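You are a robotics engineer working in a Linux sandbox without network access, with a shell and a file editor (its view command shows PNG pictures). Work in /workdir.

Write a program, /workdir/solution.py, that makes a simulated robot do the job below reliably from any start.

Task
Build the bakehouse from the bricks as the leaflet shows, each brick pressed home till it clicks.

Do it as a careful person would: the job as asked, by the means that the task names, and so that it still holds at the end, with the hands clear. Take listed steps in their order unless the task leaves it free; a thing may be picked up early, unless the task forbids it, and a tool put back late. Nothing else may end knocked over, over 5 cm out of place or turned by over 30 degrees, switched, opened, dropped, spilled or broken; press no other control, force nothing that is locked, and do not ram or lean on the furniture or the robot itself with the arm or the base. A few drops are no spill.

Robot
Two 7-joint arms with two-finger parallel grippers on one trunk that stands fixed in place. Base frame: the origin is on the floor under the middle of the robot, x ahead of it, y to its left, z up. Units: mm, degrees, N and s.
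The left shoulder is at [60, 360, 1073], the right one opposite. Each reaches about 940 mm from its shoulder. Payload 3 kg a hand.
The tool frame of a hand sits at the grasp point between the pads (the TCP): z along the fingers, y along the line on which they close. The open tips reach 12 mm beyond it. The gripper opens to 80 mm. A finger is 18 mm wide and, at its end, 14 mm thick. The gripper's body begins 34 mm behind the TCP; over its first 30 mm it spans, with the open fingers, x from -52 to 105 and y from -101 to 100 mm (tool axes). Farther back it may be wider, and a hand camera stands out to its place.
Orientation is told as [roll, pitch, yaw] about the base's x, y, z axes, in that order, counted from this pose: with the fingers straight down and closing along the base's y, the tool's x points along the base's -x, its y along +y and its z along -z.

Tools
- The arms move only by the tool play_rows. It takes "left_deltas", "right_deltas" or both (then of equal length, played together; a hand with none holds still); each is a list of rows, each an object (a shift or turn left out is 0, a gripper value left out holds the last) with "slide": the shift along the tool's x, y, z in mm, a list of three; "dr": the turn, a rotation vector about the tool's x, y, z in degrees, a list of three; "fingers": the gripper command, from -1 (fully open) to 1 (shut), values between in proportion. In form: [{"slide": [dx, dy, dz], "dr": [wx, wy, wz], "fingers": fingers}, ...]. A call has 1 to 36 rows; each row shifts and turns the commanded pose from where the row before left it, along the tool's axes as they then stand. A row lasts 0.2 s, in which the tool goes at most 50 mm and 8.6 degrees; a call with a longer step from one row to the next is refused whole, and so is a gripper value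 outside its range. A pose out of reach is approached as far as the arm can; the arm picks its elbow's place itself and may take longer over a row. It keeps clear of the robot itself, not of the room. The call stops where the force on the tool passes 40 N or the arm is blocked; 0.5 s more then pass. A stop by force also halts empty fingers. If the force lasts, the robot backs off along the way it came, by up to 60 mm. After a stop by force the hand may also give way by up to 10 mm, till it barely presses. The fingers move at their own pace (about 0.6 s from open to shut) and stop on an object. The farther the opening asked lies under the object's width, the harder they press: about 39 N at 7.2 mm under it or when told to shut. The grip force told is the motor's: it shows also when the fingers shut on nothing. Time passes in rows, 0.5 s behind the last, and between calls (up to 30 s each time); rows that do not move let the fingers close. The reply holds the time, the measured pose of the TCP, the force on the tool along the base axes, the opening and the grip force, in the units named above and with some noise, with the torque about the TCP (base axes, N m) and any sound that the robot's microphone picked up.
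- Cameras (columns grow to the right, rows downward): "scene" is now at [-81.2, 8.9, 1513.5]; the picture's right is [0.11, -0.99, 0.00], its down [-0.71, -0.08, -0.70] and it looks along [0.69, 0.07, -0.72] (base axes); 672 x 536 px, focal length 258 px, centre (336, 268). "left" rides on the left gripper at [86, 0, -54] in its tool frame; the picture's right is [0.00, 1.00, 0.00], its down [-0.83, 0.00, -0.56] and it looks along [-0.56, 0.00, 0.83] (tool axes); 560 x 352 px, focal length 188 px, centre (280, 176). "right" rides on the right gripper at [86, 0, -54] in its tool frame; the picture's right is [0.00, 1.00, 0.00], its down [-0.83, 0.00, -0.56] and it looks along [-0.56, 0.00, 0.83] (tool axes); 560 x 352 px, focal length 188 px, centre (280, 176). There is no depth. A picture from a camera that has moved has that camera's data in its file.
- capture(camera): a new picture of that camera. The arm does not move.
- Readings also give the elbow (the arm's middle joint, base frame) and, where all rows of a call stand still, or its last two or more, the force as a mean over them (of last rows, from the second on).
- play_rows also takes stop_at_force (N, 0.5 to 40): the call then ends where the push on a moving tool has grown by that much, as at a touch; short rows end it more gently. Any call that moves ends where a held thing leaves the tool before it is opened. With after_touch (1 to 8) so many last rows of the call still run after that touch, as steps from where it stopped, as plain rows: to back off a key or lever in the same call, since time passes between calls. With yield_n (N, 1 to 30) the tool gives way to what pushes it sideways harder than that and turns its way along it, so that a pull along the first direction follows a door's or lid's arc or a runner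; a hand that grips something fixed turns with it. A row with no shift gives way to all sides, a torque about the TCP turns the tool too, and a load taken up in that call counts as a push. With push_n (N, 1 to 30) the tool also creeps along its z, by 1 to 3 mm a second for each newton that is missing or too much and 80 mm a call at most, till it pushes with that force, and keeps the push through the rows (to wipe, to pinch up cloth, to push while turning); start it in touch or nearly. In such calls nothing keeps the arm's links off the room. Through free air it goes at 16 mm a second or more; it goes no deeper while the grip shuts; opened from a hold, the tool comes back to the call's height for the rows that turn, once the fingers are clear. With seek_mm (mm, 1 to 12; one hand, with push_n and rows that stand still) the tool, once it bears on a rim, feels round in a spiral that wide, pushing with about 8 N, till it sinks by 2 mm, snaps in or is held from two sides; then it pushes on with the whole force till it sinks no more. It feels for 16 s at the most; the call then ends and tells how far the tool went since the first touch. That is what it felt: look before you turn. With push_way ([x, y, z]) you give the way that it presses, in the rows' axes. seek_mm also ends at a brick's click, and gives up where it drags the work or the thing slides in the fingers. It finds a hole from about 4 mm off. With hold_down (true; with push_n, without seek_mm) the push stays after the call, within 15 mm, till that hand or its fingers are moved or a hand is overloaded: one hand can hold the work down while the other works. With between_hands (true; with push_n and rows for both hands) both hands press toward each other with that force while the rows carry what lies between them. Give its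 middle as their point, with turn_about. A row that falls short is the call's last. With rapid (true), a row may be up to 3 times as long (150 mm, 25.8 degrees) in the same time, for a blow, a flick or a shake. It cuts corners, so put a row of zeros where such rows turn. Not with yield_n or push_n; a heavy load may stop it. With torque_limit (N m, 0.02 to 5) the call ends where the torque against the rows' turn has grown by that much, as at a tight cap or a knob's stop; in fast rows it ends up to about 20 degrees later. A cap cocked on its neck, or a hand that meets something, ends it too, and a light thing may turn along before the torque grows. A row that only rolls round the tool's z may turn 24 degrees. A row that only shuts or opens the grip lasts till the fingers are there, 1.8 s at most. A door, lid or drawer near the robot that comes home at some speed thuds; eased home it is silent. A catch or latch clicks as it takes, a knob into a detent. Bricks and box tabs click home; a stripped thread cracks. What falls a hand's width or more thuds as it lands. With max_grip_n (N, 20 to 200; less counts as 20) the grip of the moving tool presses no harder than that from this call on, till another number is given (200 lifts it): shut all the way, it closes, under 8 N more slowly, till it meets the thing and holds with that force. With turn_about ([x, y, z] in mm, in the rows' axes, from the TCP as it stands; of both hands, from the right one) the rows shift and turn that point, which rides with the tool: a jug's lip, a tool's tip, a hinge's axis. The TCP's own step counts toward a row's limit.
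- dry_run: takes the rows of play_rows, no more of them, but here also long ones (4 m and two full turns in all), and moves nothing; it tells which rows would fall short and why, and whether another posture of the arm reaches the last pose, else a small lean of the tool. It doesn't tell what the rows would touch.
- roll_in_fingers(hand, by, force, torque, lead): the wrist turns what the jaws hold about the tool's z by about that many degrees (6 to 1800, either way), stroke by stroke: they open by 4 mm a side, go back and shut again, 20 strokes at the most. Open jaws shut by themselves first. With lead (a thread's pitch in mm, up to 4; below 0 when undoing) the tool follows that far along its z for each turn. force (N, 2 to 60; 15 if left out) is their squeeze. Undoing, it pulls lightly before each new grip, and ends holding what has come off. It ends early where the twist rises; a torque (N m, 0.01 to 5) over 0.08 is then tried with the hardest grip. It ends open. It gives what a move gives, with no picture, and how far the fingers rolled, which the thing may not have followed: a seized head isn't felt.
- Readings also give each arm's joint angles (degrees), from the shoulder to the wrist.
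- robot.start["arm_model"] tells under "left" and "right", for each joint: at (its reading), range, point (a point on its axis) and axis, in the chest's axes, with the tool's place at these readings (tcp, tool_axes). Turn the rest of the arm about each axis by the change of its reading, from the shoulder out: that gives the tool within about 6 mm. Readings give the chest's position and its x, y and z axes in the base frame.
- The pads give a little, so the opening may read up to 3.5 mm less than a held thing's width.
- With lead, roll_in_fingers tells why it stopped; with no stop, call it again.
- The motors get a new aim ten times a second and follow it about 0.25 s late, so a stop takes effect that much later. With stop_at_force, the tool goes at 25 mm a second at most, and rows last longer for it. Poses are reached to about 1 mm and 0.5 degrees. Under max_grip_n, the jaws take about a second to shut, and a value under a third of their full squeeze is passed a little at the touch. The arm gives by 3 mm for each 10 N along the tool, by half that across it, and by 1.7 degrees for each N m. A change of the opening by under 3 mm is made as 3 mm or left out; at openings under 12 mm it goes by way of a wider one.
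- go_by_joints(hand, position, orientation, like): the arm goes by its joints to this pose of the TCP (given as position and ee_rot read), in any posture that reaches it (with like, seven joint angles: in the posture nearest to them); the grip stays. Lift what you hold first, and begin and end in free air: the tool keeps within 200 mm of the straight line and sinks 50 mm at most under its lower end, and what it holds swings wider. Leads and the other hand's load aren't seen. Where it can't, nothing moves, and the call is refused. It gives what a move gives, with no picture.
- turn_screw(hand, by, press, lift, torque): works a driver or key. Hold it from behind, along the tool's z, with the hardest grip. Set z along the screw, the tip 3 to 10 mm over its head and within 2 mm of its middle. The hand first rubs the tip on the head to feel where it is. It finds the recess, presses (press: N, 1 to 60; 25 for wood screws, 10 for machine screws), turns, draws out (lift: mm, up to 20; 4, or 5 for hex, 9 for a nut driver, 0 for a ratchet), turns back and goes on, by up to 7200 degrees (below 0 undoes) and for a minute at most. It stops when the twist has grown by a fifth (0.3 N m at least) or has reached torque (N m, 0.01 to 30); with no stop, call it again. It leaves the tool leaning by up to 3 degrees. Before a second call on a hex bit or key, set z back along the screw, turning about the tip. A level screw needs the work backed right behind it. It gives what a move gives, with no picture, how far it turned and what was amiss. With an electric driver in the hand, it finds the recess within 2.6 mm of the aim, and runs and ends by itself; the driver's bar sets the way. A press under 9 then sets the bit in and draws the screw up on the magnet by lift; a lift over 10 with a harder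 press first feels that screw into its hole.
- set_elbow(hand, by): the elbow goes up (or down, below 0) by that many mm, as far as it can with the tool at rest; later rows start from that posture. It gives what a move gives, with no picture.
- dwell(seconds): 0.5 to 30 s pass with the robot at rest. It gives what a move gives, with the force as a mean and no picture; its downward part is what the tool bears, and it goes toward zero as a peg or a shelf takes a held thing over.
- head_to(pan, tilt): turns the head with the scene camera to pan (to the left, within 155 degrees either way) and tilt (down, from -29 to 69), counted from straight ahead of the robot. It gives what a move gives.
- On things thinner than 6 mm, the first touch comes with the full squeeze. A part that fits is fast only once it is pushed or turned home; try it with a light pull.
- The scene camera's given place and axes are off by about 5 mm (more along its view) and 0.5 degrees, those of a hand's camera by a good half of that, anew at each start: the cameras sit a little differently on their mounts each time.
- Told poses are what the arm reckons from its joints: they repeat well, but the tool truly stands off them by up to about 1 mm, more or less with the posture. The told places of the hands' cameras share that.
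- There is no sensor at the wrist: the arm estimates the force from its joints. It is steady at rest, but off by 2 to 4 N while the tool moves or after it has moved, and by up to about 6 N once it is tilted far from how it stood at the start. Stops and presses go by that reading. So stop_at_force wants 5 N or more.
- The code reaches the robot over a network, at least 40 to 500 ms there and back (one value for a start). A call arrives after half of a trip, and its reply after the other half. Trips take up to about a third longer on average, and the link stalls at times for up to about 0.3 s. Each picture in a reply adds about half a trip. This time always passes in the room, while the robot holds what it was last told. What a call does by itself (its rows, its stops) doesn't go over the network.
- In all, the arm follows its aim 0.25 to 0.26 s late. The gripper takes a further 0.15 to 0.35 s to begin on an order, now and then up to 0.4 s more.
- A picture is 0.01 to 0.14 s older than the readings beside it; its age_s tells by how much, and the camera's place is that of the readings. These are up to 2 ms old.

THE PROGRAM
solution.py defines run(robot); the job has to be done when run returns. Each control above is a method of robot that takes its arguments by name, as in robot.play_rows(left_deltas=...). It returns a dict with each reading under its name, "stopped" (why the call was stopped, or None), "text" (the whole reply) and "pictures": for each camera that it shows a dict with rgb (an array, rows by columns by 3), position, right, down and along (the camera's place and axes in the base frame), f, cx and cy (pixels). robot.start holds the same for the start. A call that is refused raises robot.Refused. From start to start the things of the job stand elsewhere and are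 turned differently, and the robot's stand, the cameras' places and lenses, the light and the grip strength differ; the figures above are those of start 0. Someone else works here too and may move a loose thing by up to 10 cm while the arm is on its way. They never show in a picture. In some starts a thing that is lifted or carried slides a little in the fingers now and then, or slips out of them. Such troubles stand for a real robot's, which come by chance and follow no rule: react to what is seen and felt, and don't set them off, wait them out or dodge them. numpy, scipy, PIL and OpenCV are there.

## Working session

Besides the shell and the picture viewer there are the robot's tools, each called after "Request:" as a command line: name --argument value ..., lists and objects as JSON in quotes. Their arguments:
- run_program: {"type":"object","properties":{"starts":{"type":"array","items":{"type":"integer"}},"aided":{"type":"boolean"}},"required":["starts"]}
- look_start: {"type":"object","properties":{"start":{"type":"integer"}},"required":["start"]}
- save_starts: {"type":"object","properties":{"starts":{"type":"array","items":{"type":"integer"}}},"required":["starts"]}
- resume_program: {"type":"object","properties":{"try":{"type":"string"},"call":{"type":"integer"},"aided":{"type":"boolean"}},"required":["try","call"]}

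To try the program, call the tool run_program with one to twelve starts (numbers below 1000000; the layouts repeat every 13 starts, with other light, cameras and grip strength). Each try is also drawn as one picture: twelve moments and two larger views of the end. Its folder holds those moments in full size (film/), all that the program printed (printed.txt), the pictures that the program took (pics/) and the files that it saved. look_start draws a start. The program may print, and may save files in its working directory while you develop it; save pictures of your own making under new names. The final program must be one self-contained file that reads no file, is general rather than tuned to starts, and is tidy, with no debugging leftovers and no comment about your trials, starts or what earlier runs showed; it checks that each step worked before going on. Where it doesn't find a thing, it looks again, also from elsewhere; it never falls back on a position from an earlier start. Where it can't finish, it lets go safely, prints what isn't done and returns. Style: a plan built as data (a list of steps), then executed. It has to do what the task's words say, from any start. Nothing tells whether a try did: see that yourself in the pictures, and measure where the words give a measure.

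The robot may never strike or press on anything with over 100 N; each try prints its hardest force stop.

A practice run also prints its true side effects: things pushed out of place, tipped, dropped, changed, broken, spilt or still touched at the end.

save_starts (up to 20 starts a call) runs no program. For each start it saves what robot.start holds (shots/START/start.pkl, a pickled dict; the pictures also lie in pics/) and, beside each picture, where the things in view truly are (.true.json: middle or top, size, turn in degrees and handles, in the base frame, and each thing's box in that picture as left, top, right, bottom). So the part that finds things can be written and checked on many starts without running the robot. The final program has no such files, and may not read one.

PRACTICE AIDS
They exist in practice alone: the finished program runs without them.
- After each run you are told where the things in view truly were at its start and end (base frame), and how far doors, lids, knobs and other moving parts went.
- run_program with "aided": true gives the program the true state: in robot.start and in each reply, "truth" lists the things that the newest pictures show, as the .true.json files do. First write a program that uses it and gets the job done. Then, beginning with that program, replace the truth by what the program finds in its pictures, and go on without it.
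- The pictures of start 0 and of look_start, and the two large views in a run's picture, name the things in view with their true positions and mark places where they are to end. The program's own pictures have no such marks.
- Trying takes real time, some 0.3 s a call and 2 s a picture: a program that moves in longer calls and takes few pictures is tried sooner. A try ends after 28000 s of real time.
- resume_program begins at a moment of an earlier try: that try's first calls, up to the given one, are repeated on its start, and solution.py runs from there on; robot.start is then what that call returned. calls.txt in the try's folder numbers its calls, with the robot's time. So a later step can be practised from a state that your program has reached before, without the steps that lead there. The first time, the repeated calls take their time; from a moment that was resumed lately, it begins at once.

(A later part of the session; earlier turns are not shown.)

```bash
cd /workdir && cat src/b_vision.py
```

```text
# ------------------------------------------------------------------------------------------
# Pictures

CAMERA_IN_TOOL = pose((86.3, 0, -54.1)) @ pose(turn=(0, 0, 90)) @ pose(turn=(-34.2, 0, 0))
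UNSEEN, TABLE, GREENISH, NEUTRAL, REDDISH, WARM = range(6)
ON_TABLE = (10, 10, 1, 0, 0, 10)
FINE = 4  # drawings are made this many times finer than the picture


def blur(image, sigma):
    return cv2.GaussianBlur(image, (0, 0), sigma)


def weighted_blur(image, weight, sigma):
    weight = weight.astype(np.float32)
    return blur(image * weight[..., None], sigma) / (blur(weight, sigma)[..., None] + 1e-12)


def disc(radius):
    return cv2.getStructuringElement(cv2.MORPH_ELLIPSE, (2 * int(radius) + 1,) * 2)


def grown(mask, radius):
    return cv2.dilate(np.uint8(mask), disc(radius)) > 0


def opened(mask, radius):
    return cv2.morphologyEx(np.uint8(mask), cv2.MORPH_OPEN, disc(radius)) > 0


def pixels_of(mask):
    return cv2.findNonZero(np.uint8(mask))[:, 0] + 0.5


def finger_pieces(width):
    """Convex pieces that cover both fingers, in the tool frame."""
    pieces = []
    for side in (-1, 1):
        def ys(inner, outer):
            return side * (width / 2 + inner), side * (width / 2 + outer)
        pieces += [corners((-9.5, 9.5), ys(0, 14.5), (-5.5, 13)),
                   np.r_[corners((-10, 10), ys(8, 15), (-5,)), corners((-12, 12), ys(17, 27), (-22,))],
                   corners((-12, 12), ys(10, 27), (-40, -19))]
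    return pieces


class View:
    """A hand camera's picture, with its pixels sorted into colour families."""

    def __init__(self, picture, mount, width):
        self.rgb = picture["rgb"].astype(np.float32)
        self.focal, self.centre = picture["f"], np.array([picture["cx"], picture["cy"]])
        self.size = np.array(self.rgb.shape[1::-1])
        axes = np.stack([picture["right"], picture["down"], picture["along"]], 1)
        self.told = pose(picture["position"], Rotation.from_matrix(axes).as_rotvec(degrees=True))
        self.tool = self.told @ inv(CAMERA_IN_TOOL)
        self.width = width
        self.use_mount(mount)
        self.sort_colours()

    def use_mount(self, mount):
        self.camera = self.told @ mount
        self.eye = self.camera[:3, 3]
        self.from_base = inv(self.camera)
        pieces = finger_pieces(self.width) + [corners((-22, 22), (-105, 105), (-45, -31))]
        self.hand = self.cover([carry(self.tool, piece) for piece in pieces], 3)

    def project(self, points):
        seen = carry(self.from_base, points)
        return seen[..., :2] / np.maximum(seen[..., 2:], 5) * self.focal + self.centre

    def on_plane(self, pixels, z):
        flat_rays = (np.asarray(pixels, float) - self.centre) / self.focal
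        rays = np.concatenate([flat_rays, np.ones_like(flat_rays[..., :1])], -1) @ self.camera[:3, :3].T
        return self.eye + rays * (z - self.eye[2]) / np.minimum(rays[..., 2:], -1e-3)

    def cover(self, pieces, margin=0):
        """The pixels that convex pieces (points in the base frame) cover."""
        mask = np.zeros(self.size[::-1], np.uint8)
        for piece in pieces:
            cv2.fillConvexPoly(mask, np.round((hull(self.project(piece)) - 0.5) * 8).astype(np.int32), 1, shift=3)
        return cv2.dilate(mask, disc(margin)) > 0

    @property
    def blind(self):
        """The pixels that tell nothing about the table: the hand, the room and the picture's rim."""
        return self.hand | grown(np.pad(self.over_table[1:-1, 1:-1] == 0, 1, constant_values=True), 1)

    def sort_colours(self):
        """The purple table top serves as the reference that takes the colour cast out. A blurred
        edge pixel goes to the table or to the part, whichever makes up most of its colour."""
        smooth = blur(self.rgb, 0.6)
        red, green, blue = np.log(smooth + 8).transpose(2, 0, 1)
        purple = ((red + blue) / 2 - green > 0.14) & (blue > green + 0.03) & (red < blue + 0.35) & ~self.hand
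        reference = np.median(smooth[purple], 0) if purple.sum() > 500 else (118, 96, 133)
        smooth = smooth / np.float32(reference) * np.float32((120, 90, 150))
        self.logs = np.log(smooth + 8)
        family = self.families(self.logs)
        other = opened(family != TABLE, 1)
        near = grown(other, 3)
        ground = weighted_blur(smooth, ~near + 1e-4 * ~other, 4)
        part = weighted_blur(smooth, other * norm(smooth - ground, axis=-1) ** 2, 1.3)
        share = ((smooth - ground) * (part - ground)).sum(-1) / (norm(part - ground, axis=-1) ** 2 + 1)
        on_top = ~grown(~other, 1) | other & (share > 0.3) | near & (share > 0.5)
        gaps = [cv2.distanceTransform(np.uint8(~opened(family == f, 2 if f == REDDISH else 1)), cv2.DIST_L2, 3)
                for f in range(GREENISH, WARM + 1)]
        self.family = np.where(on_top, GREENISH + np.argmin(gaps, 0), TABLE).astype(np.uint8)
        bare = opened(~on_top & ~self.hand, 5)
        self.over_table = np.zeros(bare.shape, np.uint8)
        if bare.any():
            cv2.fillConvexPoly(self.over_table, np.int32(hull(pixels_of(bare))), 1)

    def families(self, logs):
        a, b = self.chroma(logs)
        return np.select([logs.max(-1) < 3.6, (logs[..., 2] > 3.9) & (0.45 * a + 0.89 * b > 0.21) & (a < 0.45) & (a > -0.05), a < -0.16,
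                          (np.hypot(a, b) < 0.27) | (b > a), b > -0.45 * a], [NEUTRAL, TABLE, GREENISH, NEUTRAL, REDDISH], WARM)

    @staticmethod
    def chroma(logs):
        return logs[..., 0] - logs[..., 1] - 0.09, logs[..., 2] - logs[..., 1] - 0.13

    def against_table(self, patch):
        """The picture's logarithmic colours, counted from the brightness of the table round a patch."""
        ground = grown(patch, 12) & ~grown(patch, 5) & (self.family == TABLE)
        return self.logs - (np.median(self.logs[ground].mean(1)) if ground.any() else 4.75)

    def colour_of(self, patch):
        """The name of a patch's colour. Glare pales it, but hardly changes the strength of the hue."""
        cores = (~grown(~patch, 2), ~grown(~patch, 1), patch)
        logs = self.against_table(patch)[next(core for core in cores if core.sum() >= min(12, patch.sum()))]
        a, b = self.chroma(logs)
        saturation = np.hypot(a, b)
        strength = saturation * np.exp(logs.mean(1))
        if np.median(saturation) < 0.145 or np.median(strength) < 0.08:
            return "neutral"
        vivid = saturation >= np.median(saturation)
        hue = np.degrees(np.median(np.arctan2(-b[vivid], a[vivid])))
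        if abs(hue) > 105:
            return "green"
        if np.percentile(strength, 85) < 0.44:
            return "brown"
        return "red" if hue < 20 else "orange" if hue < 67 else "yellow"

    def neutral_brick(self, patch, at):
        """Tells white from grey from black by the brick's top, which is lit as the table is."""
        top = self.cover([carry(at, corners((-15, 15), (-15, 15), (BRICK,)))]) & ~grown(~patch, 1)
        light = np.percentile(self.against_table(patch)[top if top.any() else patch].mean(1), 60)
        return WHITE if light > 0.52 - norm(at[:3, 3] - self.eye) / 3000 else GREY if light > -0.15 else BLACK

    def hole_contrast(self, kind, at):
        """How much darker the picture is where a part has the hollows of its studs than round them."""
        def brightness(radius):
            pixels = self.project(carry(at, kind.holes[:, None] + radius * CIRCLE))
            return cv2.remap(self.logs.max(-1), np.float32(pixels - 0.5), None, cv2.INTER_LINEAR).mean(1)

        return np.median(brightness(3.8) - brightness(1.2))

    def from_above(self, image, z, origin, shape, step):
        """An image laid out on the level z: columns run along x, rows along y."""
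        grid = np.array([[step, 0, origin[0]], [0, step, origin[1]], [0, 0, z], [0, 0, 1]])
        lens = np.array([[self.focal, 0, self.centre[0] - 0.5], [0, self.focal, self.centre[1] - 0.5], [0, 0, 1]])
        to_pixels = lens @ self.from_base[:3] @ grid
        laid = cv2.warpPerspective(image.astype(np.float32), to_pixels, shape,
                                   flags=cv2.INTER_LINEAR | cv2.WARP_INVERSE_MAP)
        columns, rows = np.meshgrid(np.arange(shape[0]), np.arange(shape[1]))
        return laid * (to_pixels[2, 0] * columns + to_pixels[2, 1] * rows + to_pixels[2, 2] > 1)


def match_outline(view, kind, patch, hidden, guess, radius, yaw_range):
    """The place and yaw near a guessed pose at which a part's outline best covers a patch."""
    evidence = np.where(patch, 1, np.where(hidden, 0, np.where(view.family == TABLE, -1, -0.3)))
    z, middle = guess[2, 3] + kind.height / 2, guess[:2, 3]
    step = np.clip(norm(kind.half) / 25, 1, 2)
    count = 0 if kind.form == "round" else int(yaw_range / np.clip(250 / norm(kind.half), 3, 8)) + 1
    centred = shifted(guess, -guess[:3, 3])
    turns = [flat(0, 0, 0, yaw) @ centred for yaw in np.linspace(-yaw_range, yaw_range, 2 * count + 1) * bool(count)]
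    outlines = []
    for turn in turns:
        rays = carry(turn, kind.shell) + guess[:3, 3] - view.eye
        outlines.append(hull(view.eye + rays * (z - view.eye[2]) / np.minimum(rays[:, 2:], -1)) - middle)
    inner = int(min(np.abs(np.concatenate(outlines)).max(), 200) / step) + 2
    reach = int(radius / step) + 1
    laid = view.from_above(evidence, z, middle - (inner + reach) * step, (2 * (inner + reach) + 1,) * 2, step)
    best = (-np.inf, guess)
    for turn, outline in zip(turns, outlines):
        stamp = np.zeros((2 * inner + 1,) * 2, np.uint8)
        cv2.fillConvexPoly(stamp, np.round((outline / step + inner) * 8).astype(np.int32), 1, shift=3)
        scores = cv2.matchTemplate(laid, stamp.astype(np.float32), cv2.TM_CCORR)
        top = scores.max()
        if top > best[0]:
            rows, columns = np.nonzero(scores >= top - 0.002 * abs(top))
            place = middle + (np.array([columns.mean(), rows.mean()]) - reach) * step
            best = (top, shifted(turn, (*place, guess[2, 3])))
    return best[1]


def fit_rim(view, kind, patch, hidden, guess, leeway):
    """Refines a part's pose until its outline runs along the border between a patch and the table."""
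    table = (view.family == TABLE) & ~hidden & ~patch
    rim = [pixels_of(border) + half
           for border, half in (((patch[:, 1:] & table[:, :-1]) | (patch[:, :-1] & table[:, 1:]), (0.5, 0)),
                                ((patch[1:] & table[:-1]) | (patch[:-1] & table[1:]), (0, 0.5))) if border.any()]
    if sum(map(len, rim)) < 20:
        return guess
    rim = np.concatenate(rim)
    rim = rim[::len(rim) // 250 + 1]
    spread = np.diag(leeway)[np.flatnonzero(leeway)]

    def placed(values):
        change = values @ spread
        return guess @ pose(change[:3], change[3:])

    def errors(values):
        pixels = view.project(carry(placed(values), kind.shell))
        outline = pixels[cv2.convexHull(np.float32(pixels), returnPoints=False)[:, 0]]
        normals = (np.roll(outline, -1, 0) - outline)[:, ::-1] * (1, -1)
        normals /= norm(normals, axis=1, keepdims=True) + 1e-9
        outside = (rim @ normals.T - (outline * normals).sum(1)).max(1)
        return np.r_[np.arcsinh(outside - 0.7), 2 * values]

    return placed(least_squares(errors, np.zeros(len(spread)), loss="soft_l1", x_scale=0.1, max_nfev=20, ftol=1e-4).x)


def draw(canvas, solid, placed, focal, centre, first_shade):
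    """Paints a solid's shade numbers; placed is its pose in the camera frame."""
    def paint(polygons, shade):
        seen = carry(placed, polygons)
        seen = seen[seen[..., 2].min(1) > 10]
        if len(seen):
            pixels = (seen[..., :2] / seen[..., 2:] * focal + centre) * FINE - 0.5
            cv2.fillPoly(canvas, list(np.round(pixels * 16).astype(np.int32)), int(first_shade + shade), shift=4)

    eye = inv(placed)[:3, 3]
    for polygons, normal, shade in solid.faces:
        facing = (eye - polygons[:, 0]) @ normal > 0
        if facing.any():
            paint(polygons[facing], shade)
    sight = eye - solid.holes
    slip = sight[:, :2] * HOLE_DEPTH / (np.abs(sight[:, 2:]) + HOLE_DEPTH)
    shows = (norm(slip, axis=1) < 1.9 * HOLE_RADIUS) & (sight[:, 2] > 0)
    if shows.any():
        slip = slip[shows]
        angles = (np.arctan2(slip[:, 1:], slip[:, :1])
                  + np.arccos(norm(slip, axis=1, keepdims=True) / 2 / HOLE_RADIUS) * np.linspace(-1, 1, 7))
        arc = np.stack([np.cos(angles), np.sin(angles)], -1) * HOLE_RADIUS
        floor = np.concatenate([arc, slip[:, None] - arc[:, 1:-1]], 1)
        paint(solid.holes[shows][:, None] + np.pad(floor, ((0, 0), (0, 0), (0, 1))), HOLE_FLOOR)


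Fit = namedtuple("Fit", "pose information misfit")


def fit_looks(view, group, guess, leeway, scales, hidden, behind=(), prior=None):
    """Refines the pose of a rigid group of parts until its drawing matches the picture.

    group lists (kind, pose in the group), behind lists (solid, pose in the base frame) in drawing
    order. leeway gives the spread of the six pose values about the prior (0 holds one fixed).
    The faces' colours are fitted too, and only local contrast counts, so shadows and glare do not.
    """
    leeway = np.array(leeway, float)
    free = np.flatnonzero(leeway)
    prior = guess if prior is None else prior
    points = np.concatenate([carry(at, kind.box) for kind, at in group])
    pixels = view.project(carry(guess, points))
    low = np.clip(pixels.min(0) - 12, 0, view.size - 24).astype(int)
    high = np.clip(pixels.max(0) + 12, low + 24, view.size).astype(int)
    window = np.s_[low[1]:high[1], low[0]:high[0]]
    size = tuple(int(n) for n in high - low)
    usable = ~hidden[window]
    eye = carry(inv(guess), view.eye)
    group = sorted(group, key=lambda part: (round(part[1][2, 3]), -norm(part[1][:3, 3] - eye)))
    backdrop = np.zeros((size[1] * FINE, size[0] * FINE), np.uint8)
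    for i, (solid, at) in enumerate(behind):
        draw(backdrop, solid, view.from_base @ at, view.focal, view.centre - low, 1 + i * SHADES)
    own = 1 + len(behind) * SHADES
    mm_per_pixel = norm(eye - points.mean(0)) / view.focal
    nudges = 0.6 * mm_per_pixel * np.r_[np.ones(3), np.full(3, 57.3 / norm(points, axis=1).mean())]

    def drawing(at):
        canvas = backdrop.copy()
        for i, (kind, local) in enumerate(group):
            draw(canvas, kind, view.from_base @ at @ local, view.focal, view.centre - low, own + i * SHADES)
        return canvas

    def shrunk(image):
        return cv2.resize(image, size, interpolation=cv2.INTER_AREA).astype(np.float32)

    result = Fit(guess, None, 1.0)
    for scale in scales:
        soft = np.hypot(scale, 0.6)
        canvas = drawing(result.pose)
        seen = blur(view.rgb[window], scale)
        near = cv2.dilate(shrunk(cv2.compare(canvas, own, cv2.CMP_GE)), disc(2 * scale + 2)) > 0
        near &= usable
        if near.sum() < 40:
            return Fit(guess, None, 1.0)
        shades = np.flatnonzero(cv2.calcHist([canvas], [0], None, [256], [0, 256]))
        shares = np.stack([blur(shrunk(cv2.compare(canvas, int(s), cv2.CMP_EQ)), soft)[near] / 255 for s in shades], 1)
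        kernel = (int(6 * soft + 2) | 1,) * 2
        weight = near.astype(np.float32)[..., None]

        def local_mean(image):
            def spread(values):
                return cv2.blur(cv2.blur(values, kernel), kernel).reshape(values.shape)
            return spread(image * weight) / (spread(weight) + 1e-4)

        for _ in range(2):
            weighted = shares * weight[near]
            means = weighted.T @ seen[near] / (weighted.sum(0)[:, None] + 1e-6)
            colours = np.linalg.solve(weighted.T @ shares + 0.3 * np.eye(len(shades)),
                                      weighted.T @ seen[near] + 0.3 * means)
            model = np.zeros_like(seen)
            model[near] = shares @ colours
            seen_detail, model_detail = seen - local_mean(seen), model - local_mean(model)
            gain = np.clip((local_mean(seen_detail * model_detail) + 10) / (local_mean(model_detail ** 2) + 10), 0, 3)
            residual = seen_detail - gain * model_detail
            error = local_mean((residual ** 2).sum(-1, keepdims=True))
            weight = near[..., None] / (1 + error / (3 * np.median(error[near]) + 4))
        palette = np.zeros((256, 1, 3), np.uint8)
        palette[shades, 0] = np.clip(0.8 * colours + 20, 0, 255)
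        slopes = []
        for i in free:
            nudge = np.eye(6)[i] * nudges[i] * soft
            ahead, back = (shrunk(cv2.applyColorMap(drawing(result.pose @ pose(d[:3], d[3:])), palette))
                           for d in (nudge, -nudge))
            change = blur(ahead - back, soft) / (0.8 * 2 * nudge[i])
            slopes.append((gain * (change - local_mean(change)))[near].ravel())
        slopes, weights, errors = np.array(slopes, float), np.repeat(weight[near], 3), residual[near].ravel()
        weights = weights / (np.average(errors ** 2, weights=weights) * 12 * np.pi * soft ** 2 + 1e-6)
        information = np.zeros((6, 6))
        information[np.ix_(free, free)] = (slopes * weights) @ slopes.T
        stiffness = leeway[free] ** -2
        step = np.zeros(6)
        step[free] = np.linalg.solve(information[np.ix_(free, free)] + np.diag(stiffness),
                                     slopes @ (weights * errors) - stiffness * six(inv(prior) @ result.pose)[free])
        misfit = np.sqrt((errors ** 2).sum() / ((seen_detail[near] ** 2).sum() + 1e-6))
        result = Fit(result.pose @ pose(step[:3], step[3:]), information, misfit)
    return result


Sighting = namedtuple("Sighting", "kind pose score distance patch cut")


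def patches_of(mask):
    mask = cv2.morphologyEx(np.uint8(mask), cv2.MORPH_CLOSE, disc(1))
    contours = cv2.findContours(np.uint8(opened(mask, 2)), cv2.RETR_EXTERNAL, cv2.CHAIN_APPROX_SIMPLE)[0]
    return [cv2.drawContours(np.zeros_like(mask), [contour], 0, 1, -1) > 0 for contour in contours]


def readings_of(view, patch, table, hidden):
    """The parts that would explain a patch, the best first."""
    outline = hull(view.on_plane(hull(pixels_of(patch)), table + 10))
    middle = flat(*(outline.max(0) + outline.min(0)) / 2, table)
    distance = norm(middle[:3, 3] - view.eye)
    if (not 120 < cv2.contourArea(outline) < 32000 or np.ptp(outline, axis=0).max() > 300
            or distance > 2.2 * (view.eye[2] - table)):
        return []
    colour = view.colour_of(patch)
    cut = grown(patch, 3)[hidden].any()
    readings = [Sighting(UNKNOWN, middle, 0.65, distance, patch, cut)]
    for kind in KINDS:
        if kind.colour == colour and kind not in (GREY, BLACK):
            at = match_outline(view, kind, patch, hidden, middle, 14, kind.period / 2)
            at = fit_rim(view, kind, patch, hidden, at, ON_TABLE)
            drawn = view.cover([carry(at, kind.shell)])
            shown = drawn & (patch | ~hidden & (view.family == TABLE))
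            whole = shown.sum() / (cv2.contourArea(hull(view.project(carry(at, kind.shell)))) + 1)
            score = (shown & patch).sum() / (shown | patch).sum() * min(1, whole + 0.12)
            kind = view.neutral_brick(patch, at) if kind is WHITE else kind
            readings.append(Sighting(kind, at, score, distance, patch, cut))
    return sorted(readings, key=lambda reading: -reading.score)


def sight_parts(view, table, hidden):
    """What lies on the table in one picture; a patch that no part fits is an unknown thing."""
    sightings = []
    for patch in patches_of((view.family != TABLE) & ~hidden):
        found = readings_of(view, patch, table, hidden)[:1]
        if found and found[0].score < 0.78:
            pieces = [piece for family in range(GREENISH, WARM + 1) for piece in patches_of(patch & (view.family == family))]
            split = [s for piece in pieces if len(pieces) > 1 for s in readings_of(view, piece, table, hidden)[:1]]
            if any(s.score > found[0].score + 0.1 for s in split):
                found = split
        sightings += [s for s in found if not s.cut or s.score > 0.78 and s.kind is not ROUND]
    return sightings


def examine(view, kind, patch, guess, hidden):
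    """Fits a sighted part closely. Which way a slope falls is told by its looks."""
    fits, group = [], [(kind, np.eye(4))]
    for turn in range(0, 360, {ROOF: 180, YELLOW: 90}.get(kind, 360)):
        rough = match_outline(view, kind, patch, hidden, guess @ flat(0, 0, 0, turn), 14, 25)
        rough = fit_looks(view, group, rough, (10, 10, 0, 0, 0, 10), (2.5, 1.8, 1.3), hidden).pose
        fits.append(fit_looks(view, group, rough, ON_TABLE, (0.9, 0.8, 0.7), hidden))
    return min(fits, key=lambda fit: fit.misfit + 0.03 * abs(fit.pose[2, 3] - guess[2, 3])
               - min(view.hole_contrast(kind, fit.pose), 0.4))


def measure(view, group, guess, hidden, leeway, radius=15, yaw_range=9):
    """Fits the first part of a group, with the rest on it, within a radius of a guessed pose.
    Returns None for a poor fit; one that glare spoils still counts if the outline agrees."""
    kind, scales = group[0][0], (1.2, 0.8, 0.7)
    stuff = view.family == GREENISH if kind is BASE else view.family != TABLE
    rough = guess
    if radius:
        near = view.cover([carry(guess, kind.shell)])
        patches = [patch for patch in patches_of(stuff & ~hidden) if (patch & near).sum() > 0.15 * patch.sum()]
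        if not patches:
            return None
        patch = np.any(patches, 0) & stuff
        outside = hidden | (view.family != TABLE) & ~patch
        rough = match_outline(view, kind, patch, outside, guess, radius, yaw_range)
        rough = fit_rim(view, kind, patch, outside, rough, np.multiply(leeway, (1, 1, 1, 0, 0, 1)))
        scales = (2.2, 1.6) + scales
    fit = fit_looks(view, group, rough, leeway, scales, hidden, prior=level(rough, guess[2, 3]))
    drawn = view.cover([carry(fit.pose, kind.shell)])
    shown = ~hidden & ~view.cover([carry(fit.pose @ at, other.shell) for other, at in group[1:]], 2)
    wrong = ~grown(~drawn, 2) & (view.family == TABLE) | grown(drawn, 8) & ~grown(drawn, 4) & stuff
    return fit if fit.misfit < (0.88 if (wrong & shown).sum() < 0.02 * (drawn & shown).sum() else 0.45) else None


def gauge_table(view):
    """The table's height, from how large the base plate looks; None unless all of it is in view."""
    for patch in sorted(patches_of((view.family == GREENISH) & ~view.blind), key=np.sum)[-1:]:
        middle, sides, yaw = cv2.minAreaRect(hull(view.on_plane(hull(pixels_of(patch)), view.eye[2] - 300)))
        if 1.3 < max(sides) / min(sides) < 2 and not grown(patch, 3)[view.blind].any():
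            scale = np.sqrt(4 * np.prod(BASE.half) / np.prod(sides))
            place = view.eye + scale * 1.04 * (np.r_[middle, view.eye[2] - 300] - view.eye) - (0, 0, PLATE)
            guess = flat(*place, yaw + 90 * (sides[0] < sides[1]))
            fit = measure(view, [(BASE, np.eye(4))], guess, view.blind, (30, 30, 30, 0, 0, 10))
            return fit and fit.pose[2, 3]
    return None


def solve_mount(sights, guess, doubt):
    """From fits of one part in several views: how the camera really sits on its mount, the part's
    pose, and how badly the views disagree. doubt is how far the guessed height may be off."""
    floor = np.diag((0.3, 0.3, 0.3, 0.7, 0.7, 0.25)) ** 2
    roots = [inv(np.linalg.cholesky(inv(fit.information + 0.01 * np.eye(6)) + floor)) for _, fit in sights]

    def unpack(values):
        return pose(values[:3], values[3:6]), guess @ flat(*values[6:])

    def errors(values):
        mount, at = unpack(values)
        return np.concatenate([root @ six(inv(view.told @ mount @ view.from_base @ fit.pose) @ at)
                               for root, (view, fit) in zip(roots, sights)]
                              + [values / (3, 3, 5, 0.4, 0.4, 0.4, 100, 100, doubt, 100)])

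    result = least_squares(errors, np.zeros(10), loss="soft_l1")
    return *unpack(result.x), np.sqrt(np.mean(result.fun ** 2))
```

```bash
cd /workdir && cat src/c_arm.py src/d_map.py
```

```text
# ------------------------------------------------------------------------------------------
# The arms

DOWN = pose(turn=(0, 180, 0))
OPEN, SHUT, TIP = 80.0, 0.0, 12.5
ROW_SHIFT, ROW_TURN, ROWS_PER_CALL = 40.0, 8.0, 36
PUSHES = (15, 27, 31)
HOME, ENGAGED, LED_IN = 1.5, 2.2, 3.4  # a part less high than this over its seat is home, fast, or over its studs


class Trouble(Exception):
    """A move or a check failed; the step may be tried again."""


def hand_pose(xyz, yaw, tilt=0.0):
    """At yaw 0 the camera is on the robot's side of the fingers; a tilt raises the camera."""
    return flat(*xyz, yaw) @ pose(turn=(0, tilt, 0)) @ DOWN


def heading(tool):
    return np.degrees(np.arctan2(-tool[1, 0] - tool[0, 1], tool[1, 1] - tool[0, 0]))


def yaw_and_lean(tool):
    """Splits a hand's orientation into a turn about the vertical and a lean in the turned axes."""
    return heading(tool), six(flat(0, 0, 0, -heading(tool)) @ tool @ DOWN)[3:]


class Arm:
    """One arm with its gripper and its camera. aim is the pose that it was last told, load what it holds."""

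    WRIST_REACH, ROLL_MIDDLE, ROLL_RANGE = 714.0, -45.0, 152.0

    def __init__(self, robot, side):
        self.robot, self.side = robot, side
        self.sign = 1 if side == "left" else -1
        self.shoulder = np.add(robot.start["chest position"], (60, 360 * self.sign, 0))
        self.home = hand_pose(self.shoulder + (580, 120 * self.sign, -100), -33 * self.sign)
        self.mount, self.load, self.lost = np.eye(4), None, None
        self.reply, self.heard = robot.start, Counter()
        self.aim = self.tool

    def call(self, control, **arguments):
        """Uses a control of the robot, keeps its readings and counts the sounds."""
        try:
            self.reply = {**self.reply, **getattr(self.robot, control)(**arguments)}
        except self.robot.Refused as refusal:
            self.aim = self.tool
            raise Trouble(f"the {self.side} arm refused a move ({refusal})") from None
        for line in self.reply["text"].splitlines():
            if "heard" in line:
                self.heard.update({sound: line.count(sound) for sound in ("click", "pop")})

    @property
    def tool(self):
        turn = Rotation.from_euler("xyz", self.reply[self.side + "_ee_rot"], degrees=True)
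        return pose(self.reply[self.side + "_position"], turn.as_rotvec(degrees=True)) @ DOWN

    @property
    def width(self):
        return self.reply[self.side + "_width"]

    def spans(self, kind):
        """Whether the fingers stand as far apart as when they grip a part by its sides."""
        return abs(self.width - (2 * kind.half[1] - 0.8)) < 2

    @property
    def give(self):
        """How far the hand gives way for each newton from below: in the tool, and about shoulder and elbow."""
        tool, up = self.tool, np.array([0, 0, 1.0])
        give = 0.15 * (up + tool[2, 2] * tool[:3, 2])
        for pivot, stiffness in ((self.shoulder, 2.6e6), (self.reply[self.side + "_elbow"], 2.1e6)):
            lever = tool[:3, 3] - pivot
            give += np.cross(np.cross(lever, up), lever) / stiffness
        return give

    @property
    def twisted(self):
        """Whether the arm has drifted out of its natural posture, in which no shoulder joint nears its end."""
        joints = self.reply[self.side + "_joint angles"]
        return joints[1] < 3 or abs(joints[0] + self.sign * self.azimuth(self.aim[:3, 3])) > 70

    def azimuth(self, points):
        return np.degrees(np.arctan2(points[..., 1] - self.shoulder[1], points[..., 0] - self.shoulder[0]))

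    def roll(self, tool, shifts=0):
        """How far the last joint stands from the middle of its range."""
        return wrap(self.sign * (heading(tool) - self.azimuth(tool[:3, 3] + shifts)) - self.ROLL_MIDDLE)

    def spare_reach(self, tool, shifts=0):
        flange = tool[:3, 3] + shifts - 207 * tool[:3, 2] - self.shoulder
        along = flange @ tool[:3, 2]
        return self.WRIST_REACH - np.hypot(np.sqrt((flange ** 2).sum(-1) - along ** 2) - 88, along)

    def reaches(self, tool, shifts=0, spare=0):
        """Whether the arm can take a pose, or that pose under each of several shifts."""
        return (self.spare_reach(tool, shifts) >= spare) & (abs(self.roll(tool, shifts)) <= self.ROLL_RANGE - spare / 2)

    def drawn_in(self, tool):
        """The pose, shifted toward the shoulder if it lies beyond reach."""
        inward = np.r_[(self.shoulder - tool[:3, 3])[:2], 0]
        while self.spare_reach(tool) < 0:
            tool = shifted(tool, 2 * inward / norm(inward))
        return tool

    def way(self, start, goal, step=ROW_SHIFT):
        """Poses from start to goal, one a row, turning the way that the last joint allows."""
        (yaw, lean), (_, last_lean) = yaw_and_lean(start), yaw_and_lean(goal)
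        swing = self.azimuth(goal[:3, 3]) - self.azimuth(start[:3, 3])
        turn = self.sign * (self.roll(goal) - self.roll(start)) + swing
        shift = goal[:3, 3] - start[:3, 3]
        count = int(max(norm(shift) / step, np.hypot(turn, norm(last_lean - lean)) / ROW_TURN)) + 1
        return [flat(*(start[:3, 3] + s * shift), yaw + s * turn) @ pose(turn=lean + s * (last_lean - lean)) @ DOWN
                for s in np.arange(1, count + 1) / count]

    def route(self, start, goal, step=ROW_SHIFT):
        """The way from start to goal, bent toward the shoulder where it would lead beyond reach."""
        poses = [start]
        for tool in self.way(start, goal, step):
            poses += self.way(poses[-1], self.drawn_in(tool), step + 5)
        return poses[1:]

    def play(self, poses, width=None, pressing=False, **options):
        """Runs through poses, one a row; tells whether the hand ended where it was aimed."""
        rows = []
        for goal in poses[:ROWS_PER_CALL]:
            step = six(inv(self.aim) @ goal).round(3)
            rows.append({"slide": step[:3].tolist(), "dr": step[3:].tolist()})
            self.aim = goal
        if width is not None:
            rows[0]["fingers"] = float(np.clip(1 - width / 40, -1, 1))
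        self.call("play_rows", **{self.side + "_deltas": rows}, **options)
        off = six(inv(self.aim) @ self.tool)
        done = not self.reply["stopped"] and (pressing or norm(off[:3]) < 2.5 and norm(off[3:]) < 1.5)
        if not done:
            self.aim = self.tool
        if self.load and self.width < 5:
            self.lost, self.load = self.load.kind, None
            raise Trouble(f"the {self.lost.name} has left the fingers")
        return done

    def move(self, *goals, width=None):
        """Goes through free air by way of the goals; falling a little short is made up for once."""
        poses = self.route(self.aim, goals[0])
        for goal in goals[1:]:
            poses += poses[-1:] + self.route(poses[-1], goal)
        for first in range(0, len(poses), ROWS_PER_CALL):
            batch = poses[first:first + ROWS_PER_CALL]
            if self.play(batch, width):
                continue
            if not self.reply["stopped"] and norm(self.aim[:3, 3] - batch[-1][:3, 3]) < 40:
                self.play(self.way(self.aim, batch[-1]))
            if self.reply["stopped"] or norm(six(inv(batch[-1]) @ self.tool)) > 6:
                raise Trouble(f"the {self.side} hand didn't get where it was sent")

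    def swing_home(self):
        """Goes home in the natural posture, from high over the table."""
        self.call("go_by_joints", hand=self.side, position=self.home[:3, 3].tolist(),
                  orientation=[0, 0, heading(self.home)], like=[-12, 15, 0, 110, 0, 55, -45])
        self.aim = self.tool

    def feel(self, goal):
        """Goes down to a goal, the last bit slowly; tells whether the hand touched something on the way."""
        self.aim = self.tool
        near = shifted(goal, (0, 0, np.clip(self.aim[2, 3] - goal[2, 3], 0, 6)))
        poses = self.way(self.aim, near, 5) + self.way(near, goal, 2)
        for first in range(0, len(poses), ROWS_PER_CALL):
            if not self.play(poses[first:first + ROWS_PER_CALL], stop_at_force=7):
                break
        if not self.reply["stopped"] and norm(six(inv(goal) @ self.tool)) > 6:
            raise Trouble(f"the {self.side} hand didn't get all the way down")
        return bool(self.reply["stopped"])

    def settle(self, goal, swing):
        """Gets to a nearby goal precisely. The joints stick on small steps, so every try swings out first."""
        aim = goal @ inv(self.tool) @ self.aim
        for _ in range(5):
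            out = shifted(aim, swing) @ flat(0, 0, 0, 2)
            if not self.play([out, out, aim, aim]) and self.reply["stopped"]:
                raise Trouble(f"the {self.side} hand met something")
            miss = six(inv(self.tool) @ goal)
            if norm(miss[:3]) < 0.3 and norm(miss[3:]) < 0.35:
                return
            aim = aim @ pose(0.8 * miss[:3], 0.8 * miss[3:])

    def bear(self, rest, force):
        """Presses straight down with a force, or eases off at 0. rest is the aim at which the hand just touches."""
        touch, goal = (shifted(rest, -push * self.give) for push in (0, force))
        poses = self.way(self.aim, touch, 2.5) if self.aim[2, 3] > touch[2, 3] else []
        poses += self.way(poses[-1] if poses else self.aim, goal, 2.5)
        return self.play(poses + [goal] * 2, pressing=True)

    def wipe(self, poses):
        """Runs through poses while pressing lightly downward."""
        self.play(poses, push_n=7, push_way=(-self.aim[2, :3]).tolist())
        self.aim = self.tool

    def rub(self, rest, inner, outer):
        """Circles outward while bearing down lightly, so that the studs find their way in."""
        middle = shifted(rest, -4.5 * self.give)
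        spiral = [shifted(middle, radius * np.array([np.cos(angle), np.sin(angle), 0]))
                  for radius, angle in zip(np.linspace(inner, outer, 33), np.linspace(0, 6 * np.pi, 33))]
        self.bear(rest, 4.5)
        return self.play(spiral + [middle] * 2, pressing=True)

    def push_home(self, height, rubs=()):
        """Presses until it clicks with the hand at a height, or as hard as is safe, and eases off again.
        While the hand stays high, it rubs round and presses anew. Returns how far over that height it stayed."""
        clicks, rest, gap = self.heard["click"], shifted(self.aim, (0, 0, height - self.tool[2, 3])), 1.0
        for radii, force in product((None, *rubs), PUSHES):
            if radii and force == PUSHES[0]:
                if gap < ENGAGED:
                    break
                if not self.rub(shifted(rest, (0, 0, gap)), *radii):
                    return self.tool[2, 3] - height
                gap = self.tool[2, 3] - height
            if not self.bear(shifted(rest, (0, 0, gap)), force):
                return self.tool[2, 3] - height
            gap = self.tool[2, 3] - height
            if gap < -LED_IN or self.heard["click"] > clicks and gap < ENGAGED:
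                break
        self.bear(shifted(rest, (0, 0, gap)), 0)
        return self.tool[2, 3] - height

    def rise(self, height):
        self.move(shifted(self.aim, (0, 0, height)))

    def set_fingers(self, width, squeeze=200):
        self.play([self.aim], width, max_grip_n=squeeze)

    def look(self):
        self.call("capture", camera=self.side)
        return View(self.reply["pictures"][self.side], self.mount, self.width)

    def overhead(self, place, height):
        """The pose from which the camera looks straight down on a place, or as nearly as the arm reaches."""
        yaw, distance = self.azimuth(np.asarray(place)), max(norm(place - self.shoulder[:2]) - 40, 610)
        return self.drawn_in(hand_pose(carry(flat(*self.shoulder[:2], height, yaw), (distance, 0, 0)), yaw + 180, 35))
# ------------------------------------------------------------------------------------------
# What is on the table

HAND_BODY = [corners((-22, 22), (-102, 102), (-100, -33)), corners((-53, -20), (-17, 17), (-80, -41)),
             corners((20, 106), (-15, 15), (-100, -46)), corners((-55, 55), (-55, 55), (-220, -100))]
WRIST = corners((-175, 175), (-140, 140), (-420, -195))  # comes down low when the hand leans far over
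HAND_AXES = np.array([(1, 0, 0), (0, 1, 0), (0, 0, 1), (0, 0.8, 0.6), (0, -0.8, 0.6)])


def hand_pieces(width):
    return np.array(finger_pieces(width) + HAND_BODY)


def footprint(kind, at):
    return hull(carry(at, kind.box))


def distance_between(one, other):
    """The distance between two convex polygons, at least; below 0 where they overlap."""
    edges = np.concatenate([polygon - np.roll(polygon, 1, 0) for polygon in (one, other)])
    normals = edges[:, ::-1] * (1, -1) / (norm(edges, axis=1, keepdims=True) + 1e-9)
    a, b = one @ normals.T, other @ normals.T
    return np.maximum(a.min(0) - b.max(0), b.min(0) - a.max(0)).max()


class Obstacles:
    """Things as convex columns, which a hand that comes from above has to stay clear of."""

    def __init__(self, things):
        things = list(things) or [(UNKNOWN, flat(0, 0, -1e4))]
        self.points = np.array([carry(at, kind.column) for kind, at in things])
        self.axes = np.array([np.r_[at[:3, :3].T, [at[:3, :3] @ kind.slant]] for kind, at in things])
        self.own = np.einsum("npi,nai->nap", self.points, self.axes)

    def gaps(self, tool, pieces):
        """Each obstacle's least distance from pieces that ride with the tool."""
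        def apart(a, b):
            return np.maximum(a.min(-1) - b.max(-1), b.min(-1) - a.max(-1)).max(-1)

        pieces = carry(tool, np.r_[pieces, [WRIST]] if tool[2, 2] > -0.94 else pieces)
        hand_axes = HAND_AXES @ tool[:3, :3].T
        by_hand = apart((hand_axes @ pieces.transpose(0, 2, 1))[:, None], hand_axes @ self.points.transpose(0, 2, 1))
        by_own = apart(self.axes @ pieces.transpose(0, 2, 1)[:, None], self.own)
        return np.maximum(by_hand, by_own).min(0)

    def gap(self, tool, pieces):
        return self.gaps(tool, pieces).min()


class Slab:
    """A strip of what stands leaning back beyond the free table top: the leaflet."""

    column = np.array([(x, y, z) for y in (-20, 20)
                       for x, z in ((0, -200), (400, -200), (400, 300), (120, 300), (0, 0))], float)
    slant = np.array([-300, 0, 120]) / np.hypot(300, 120)


class Item:
    """Something loose on the table, with what the pictures so far took it for.
    It is wanted if it has been matched with a part that is still to be built in."""

    def __init__(self, sighting):
        self.votes, self.poses, self.wanted = Counter(), {}, False
        self.add(sighting)

    def add(self, sighting):
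        trust = (sighting.score - 0.6) * (0.15 if sighting.cut else 1)
        merit = trust * (300 / sighting.distance) ** 2
        self.votes = Counter({kind: 0.9 * votes for kind, votes in self.votes.items()})
        self.votes[sighting.kind] += min(trust, merit)
        if merit > 0.6 * self.poses.get(sighting.kind.shape, (0,))[0]:
            self.poses[sighting.kind.shape] = (merit, sighting.pose)
        self.kind = max(self.votes, key=self.votes.get)

    def belief(self, kind):
        """How likely it is of a kind; a part of the same shape may have been taken for it."""
        alike = min(0.1, sum(votes for other, votes in self.votes.items() if other.shape == kind.shape))
        return (self.votes[kind] + alike) / (sum(self.votes.values()) + 0.3)

    @property
    def pose(self):
        return self.poses[self.kind.shape][1]

    @pose.setter
    def pose(self, at):
        """Takes a close measurement, which outweighs far sightings."""
        self.poses = dict.fromkeys([*self.poses, self.kind.shape], (2.0, at))

    @property
    def footprint(self):
        return footprint(self.kind, self.pose)


class TableMap:
    """The table's height, where its top has been seen, and the loose things on it."""

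    CORNER, CELL, SHAPE = np.array([300.0, -900.0]), 5.0, (200, 360)

    def __init__(self, height):
        self.height = height
        self.top = np.zeros(self.SHAPE[::-1], np.uint8)
        self.items = []

    def cells(self, points):
        return np.int32(np.round((points - self.CORNER) / self.CELL))

    def note(self, view, covered):
        """Brings the map up to date with a picture; returns each item with its sighting in it."""
        hidden = view.blind | covered
        bare = (view.family == TABLE) & ~hidden
        laid = view.from_above(opened(bare, 3), self.height, self.CORNER, self.SHAPE, self.CELL)
        reach = cv2.circle(np.zeros_like(self.top), self.cells(view.eye[:2]).tolist(),
                           int(2.5 * (view.eye[2] - self.height) / self.CELL), 1, -1)
        self.top |= (laid > 0.9) & (reach > 0)
        for item in list(self.items):
            core = view.cover([carry(item.pose, corners((-5, 5), (-5, 5), (2, min(item.kind.height, 9))))])
            if (core & bare).sum() > max(5, 0.7 * core.sum()):
                self.items.remove(item)
        seen = {}
        for sighting in sight_parts(view, self.height, hidden):
            outline = footprint(sighting.kind, sighting.pose)
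            middle = sighting.pose[:2, 3]
            same = [item for item in self.items if item not in seen and distance_between(item.footprint, outline) < -6]
            if same:
                item = min(same, key=lambda item: norm(item.pose[:2, 3] - middle))
                item.add(sighting)
            else:
                item = Item(sighting)
                self.items.append(item)
            seen[item] = sighting
        for item in seen:
            self.drop_doubles(item)
        return {item: sighting for item, sighting in seen.items() if item in self.items}

    def drop_doubles(self, item):
        """Of two items in one place, the one with less support goes."""
        for other in list(self.items):
            if other is not item and item in self.items and distance_between(item.footprint, other.footprint) < -12:
                self.items.remove(min(item, other, key=lambda one: max(one.votes.values())))

    def mark(self, outline):
        """Counts an outline as table top. What was seen deep inside it was a part of the house."""
        cv2.fillConvexPoly(self.top, self.cells(outline), 1)
        self.items = [item for item in self.items if distance_between(item.footprint, outline) > -8]

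    def known_top(self):
        """The table top, with the gaps that things on it leave closed."""
        top = self.top.copy()
        for item in self.items:
            cv2.fillConvexPoly(top, self.cells(item.footprint), 1)
        return cv2.morphologyEx(top, cv2.MORPH_CLOSE, disc(7))

    def backdrop(self):
        """Slabs along the far end of the known top."""
        top, slabs = self.known_top(), []
        for row in range(0, self.SHAPE[1], 8):
            filled = np.r_[top[row:row + 8].all(0), False]
            if filled.sum() > 20:
                first = np.argmax(filled)
                x, y = self.CORNER + self.CELL * np.array([first + np.argmin(filled[first:]), row + 3.5])
                slabs.append((Slab, flat(x, y, self.height)))
        return slabs
```

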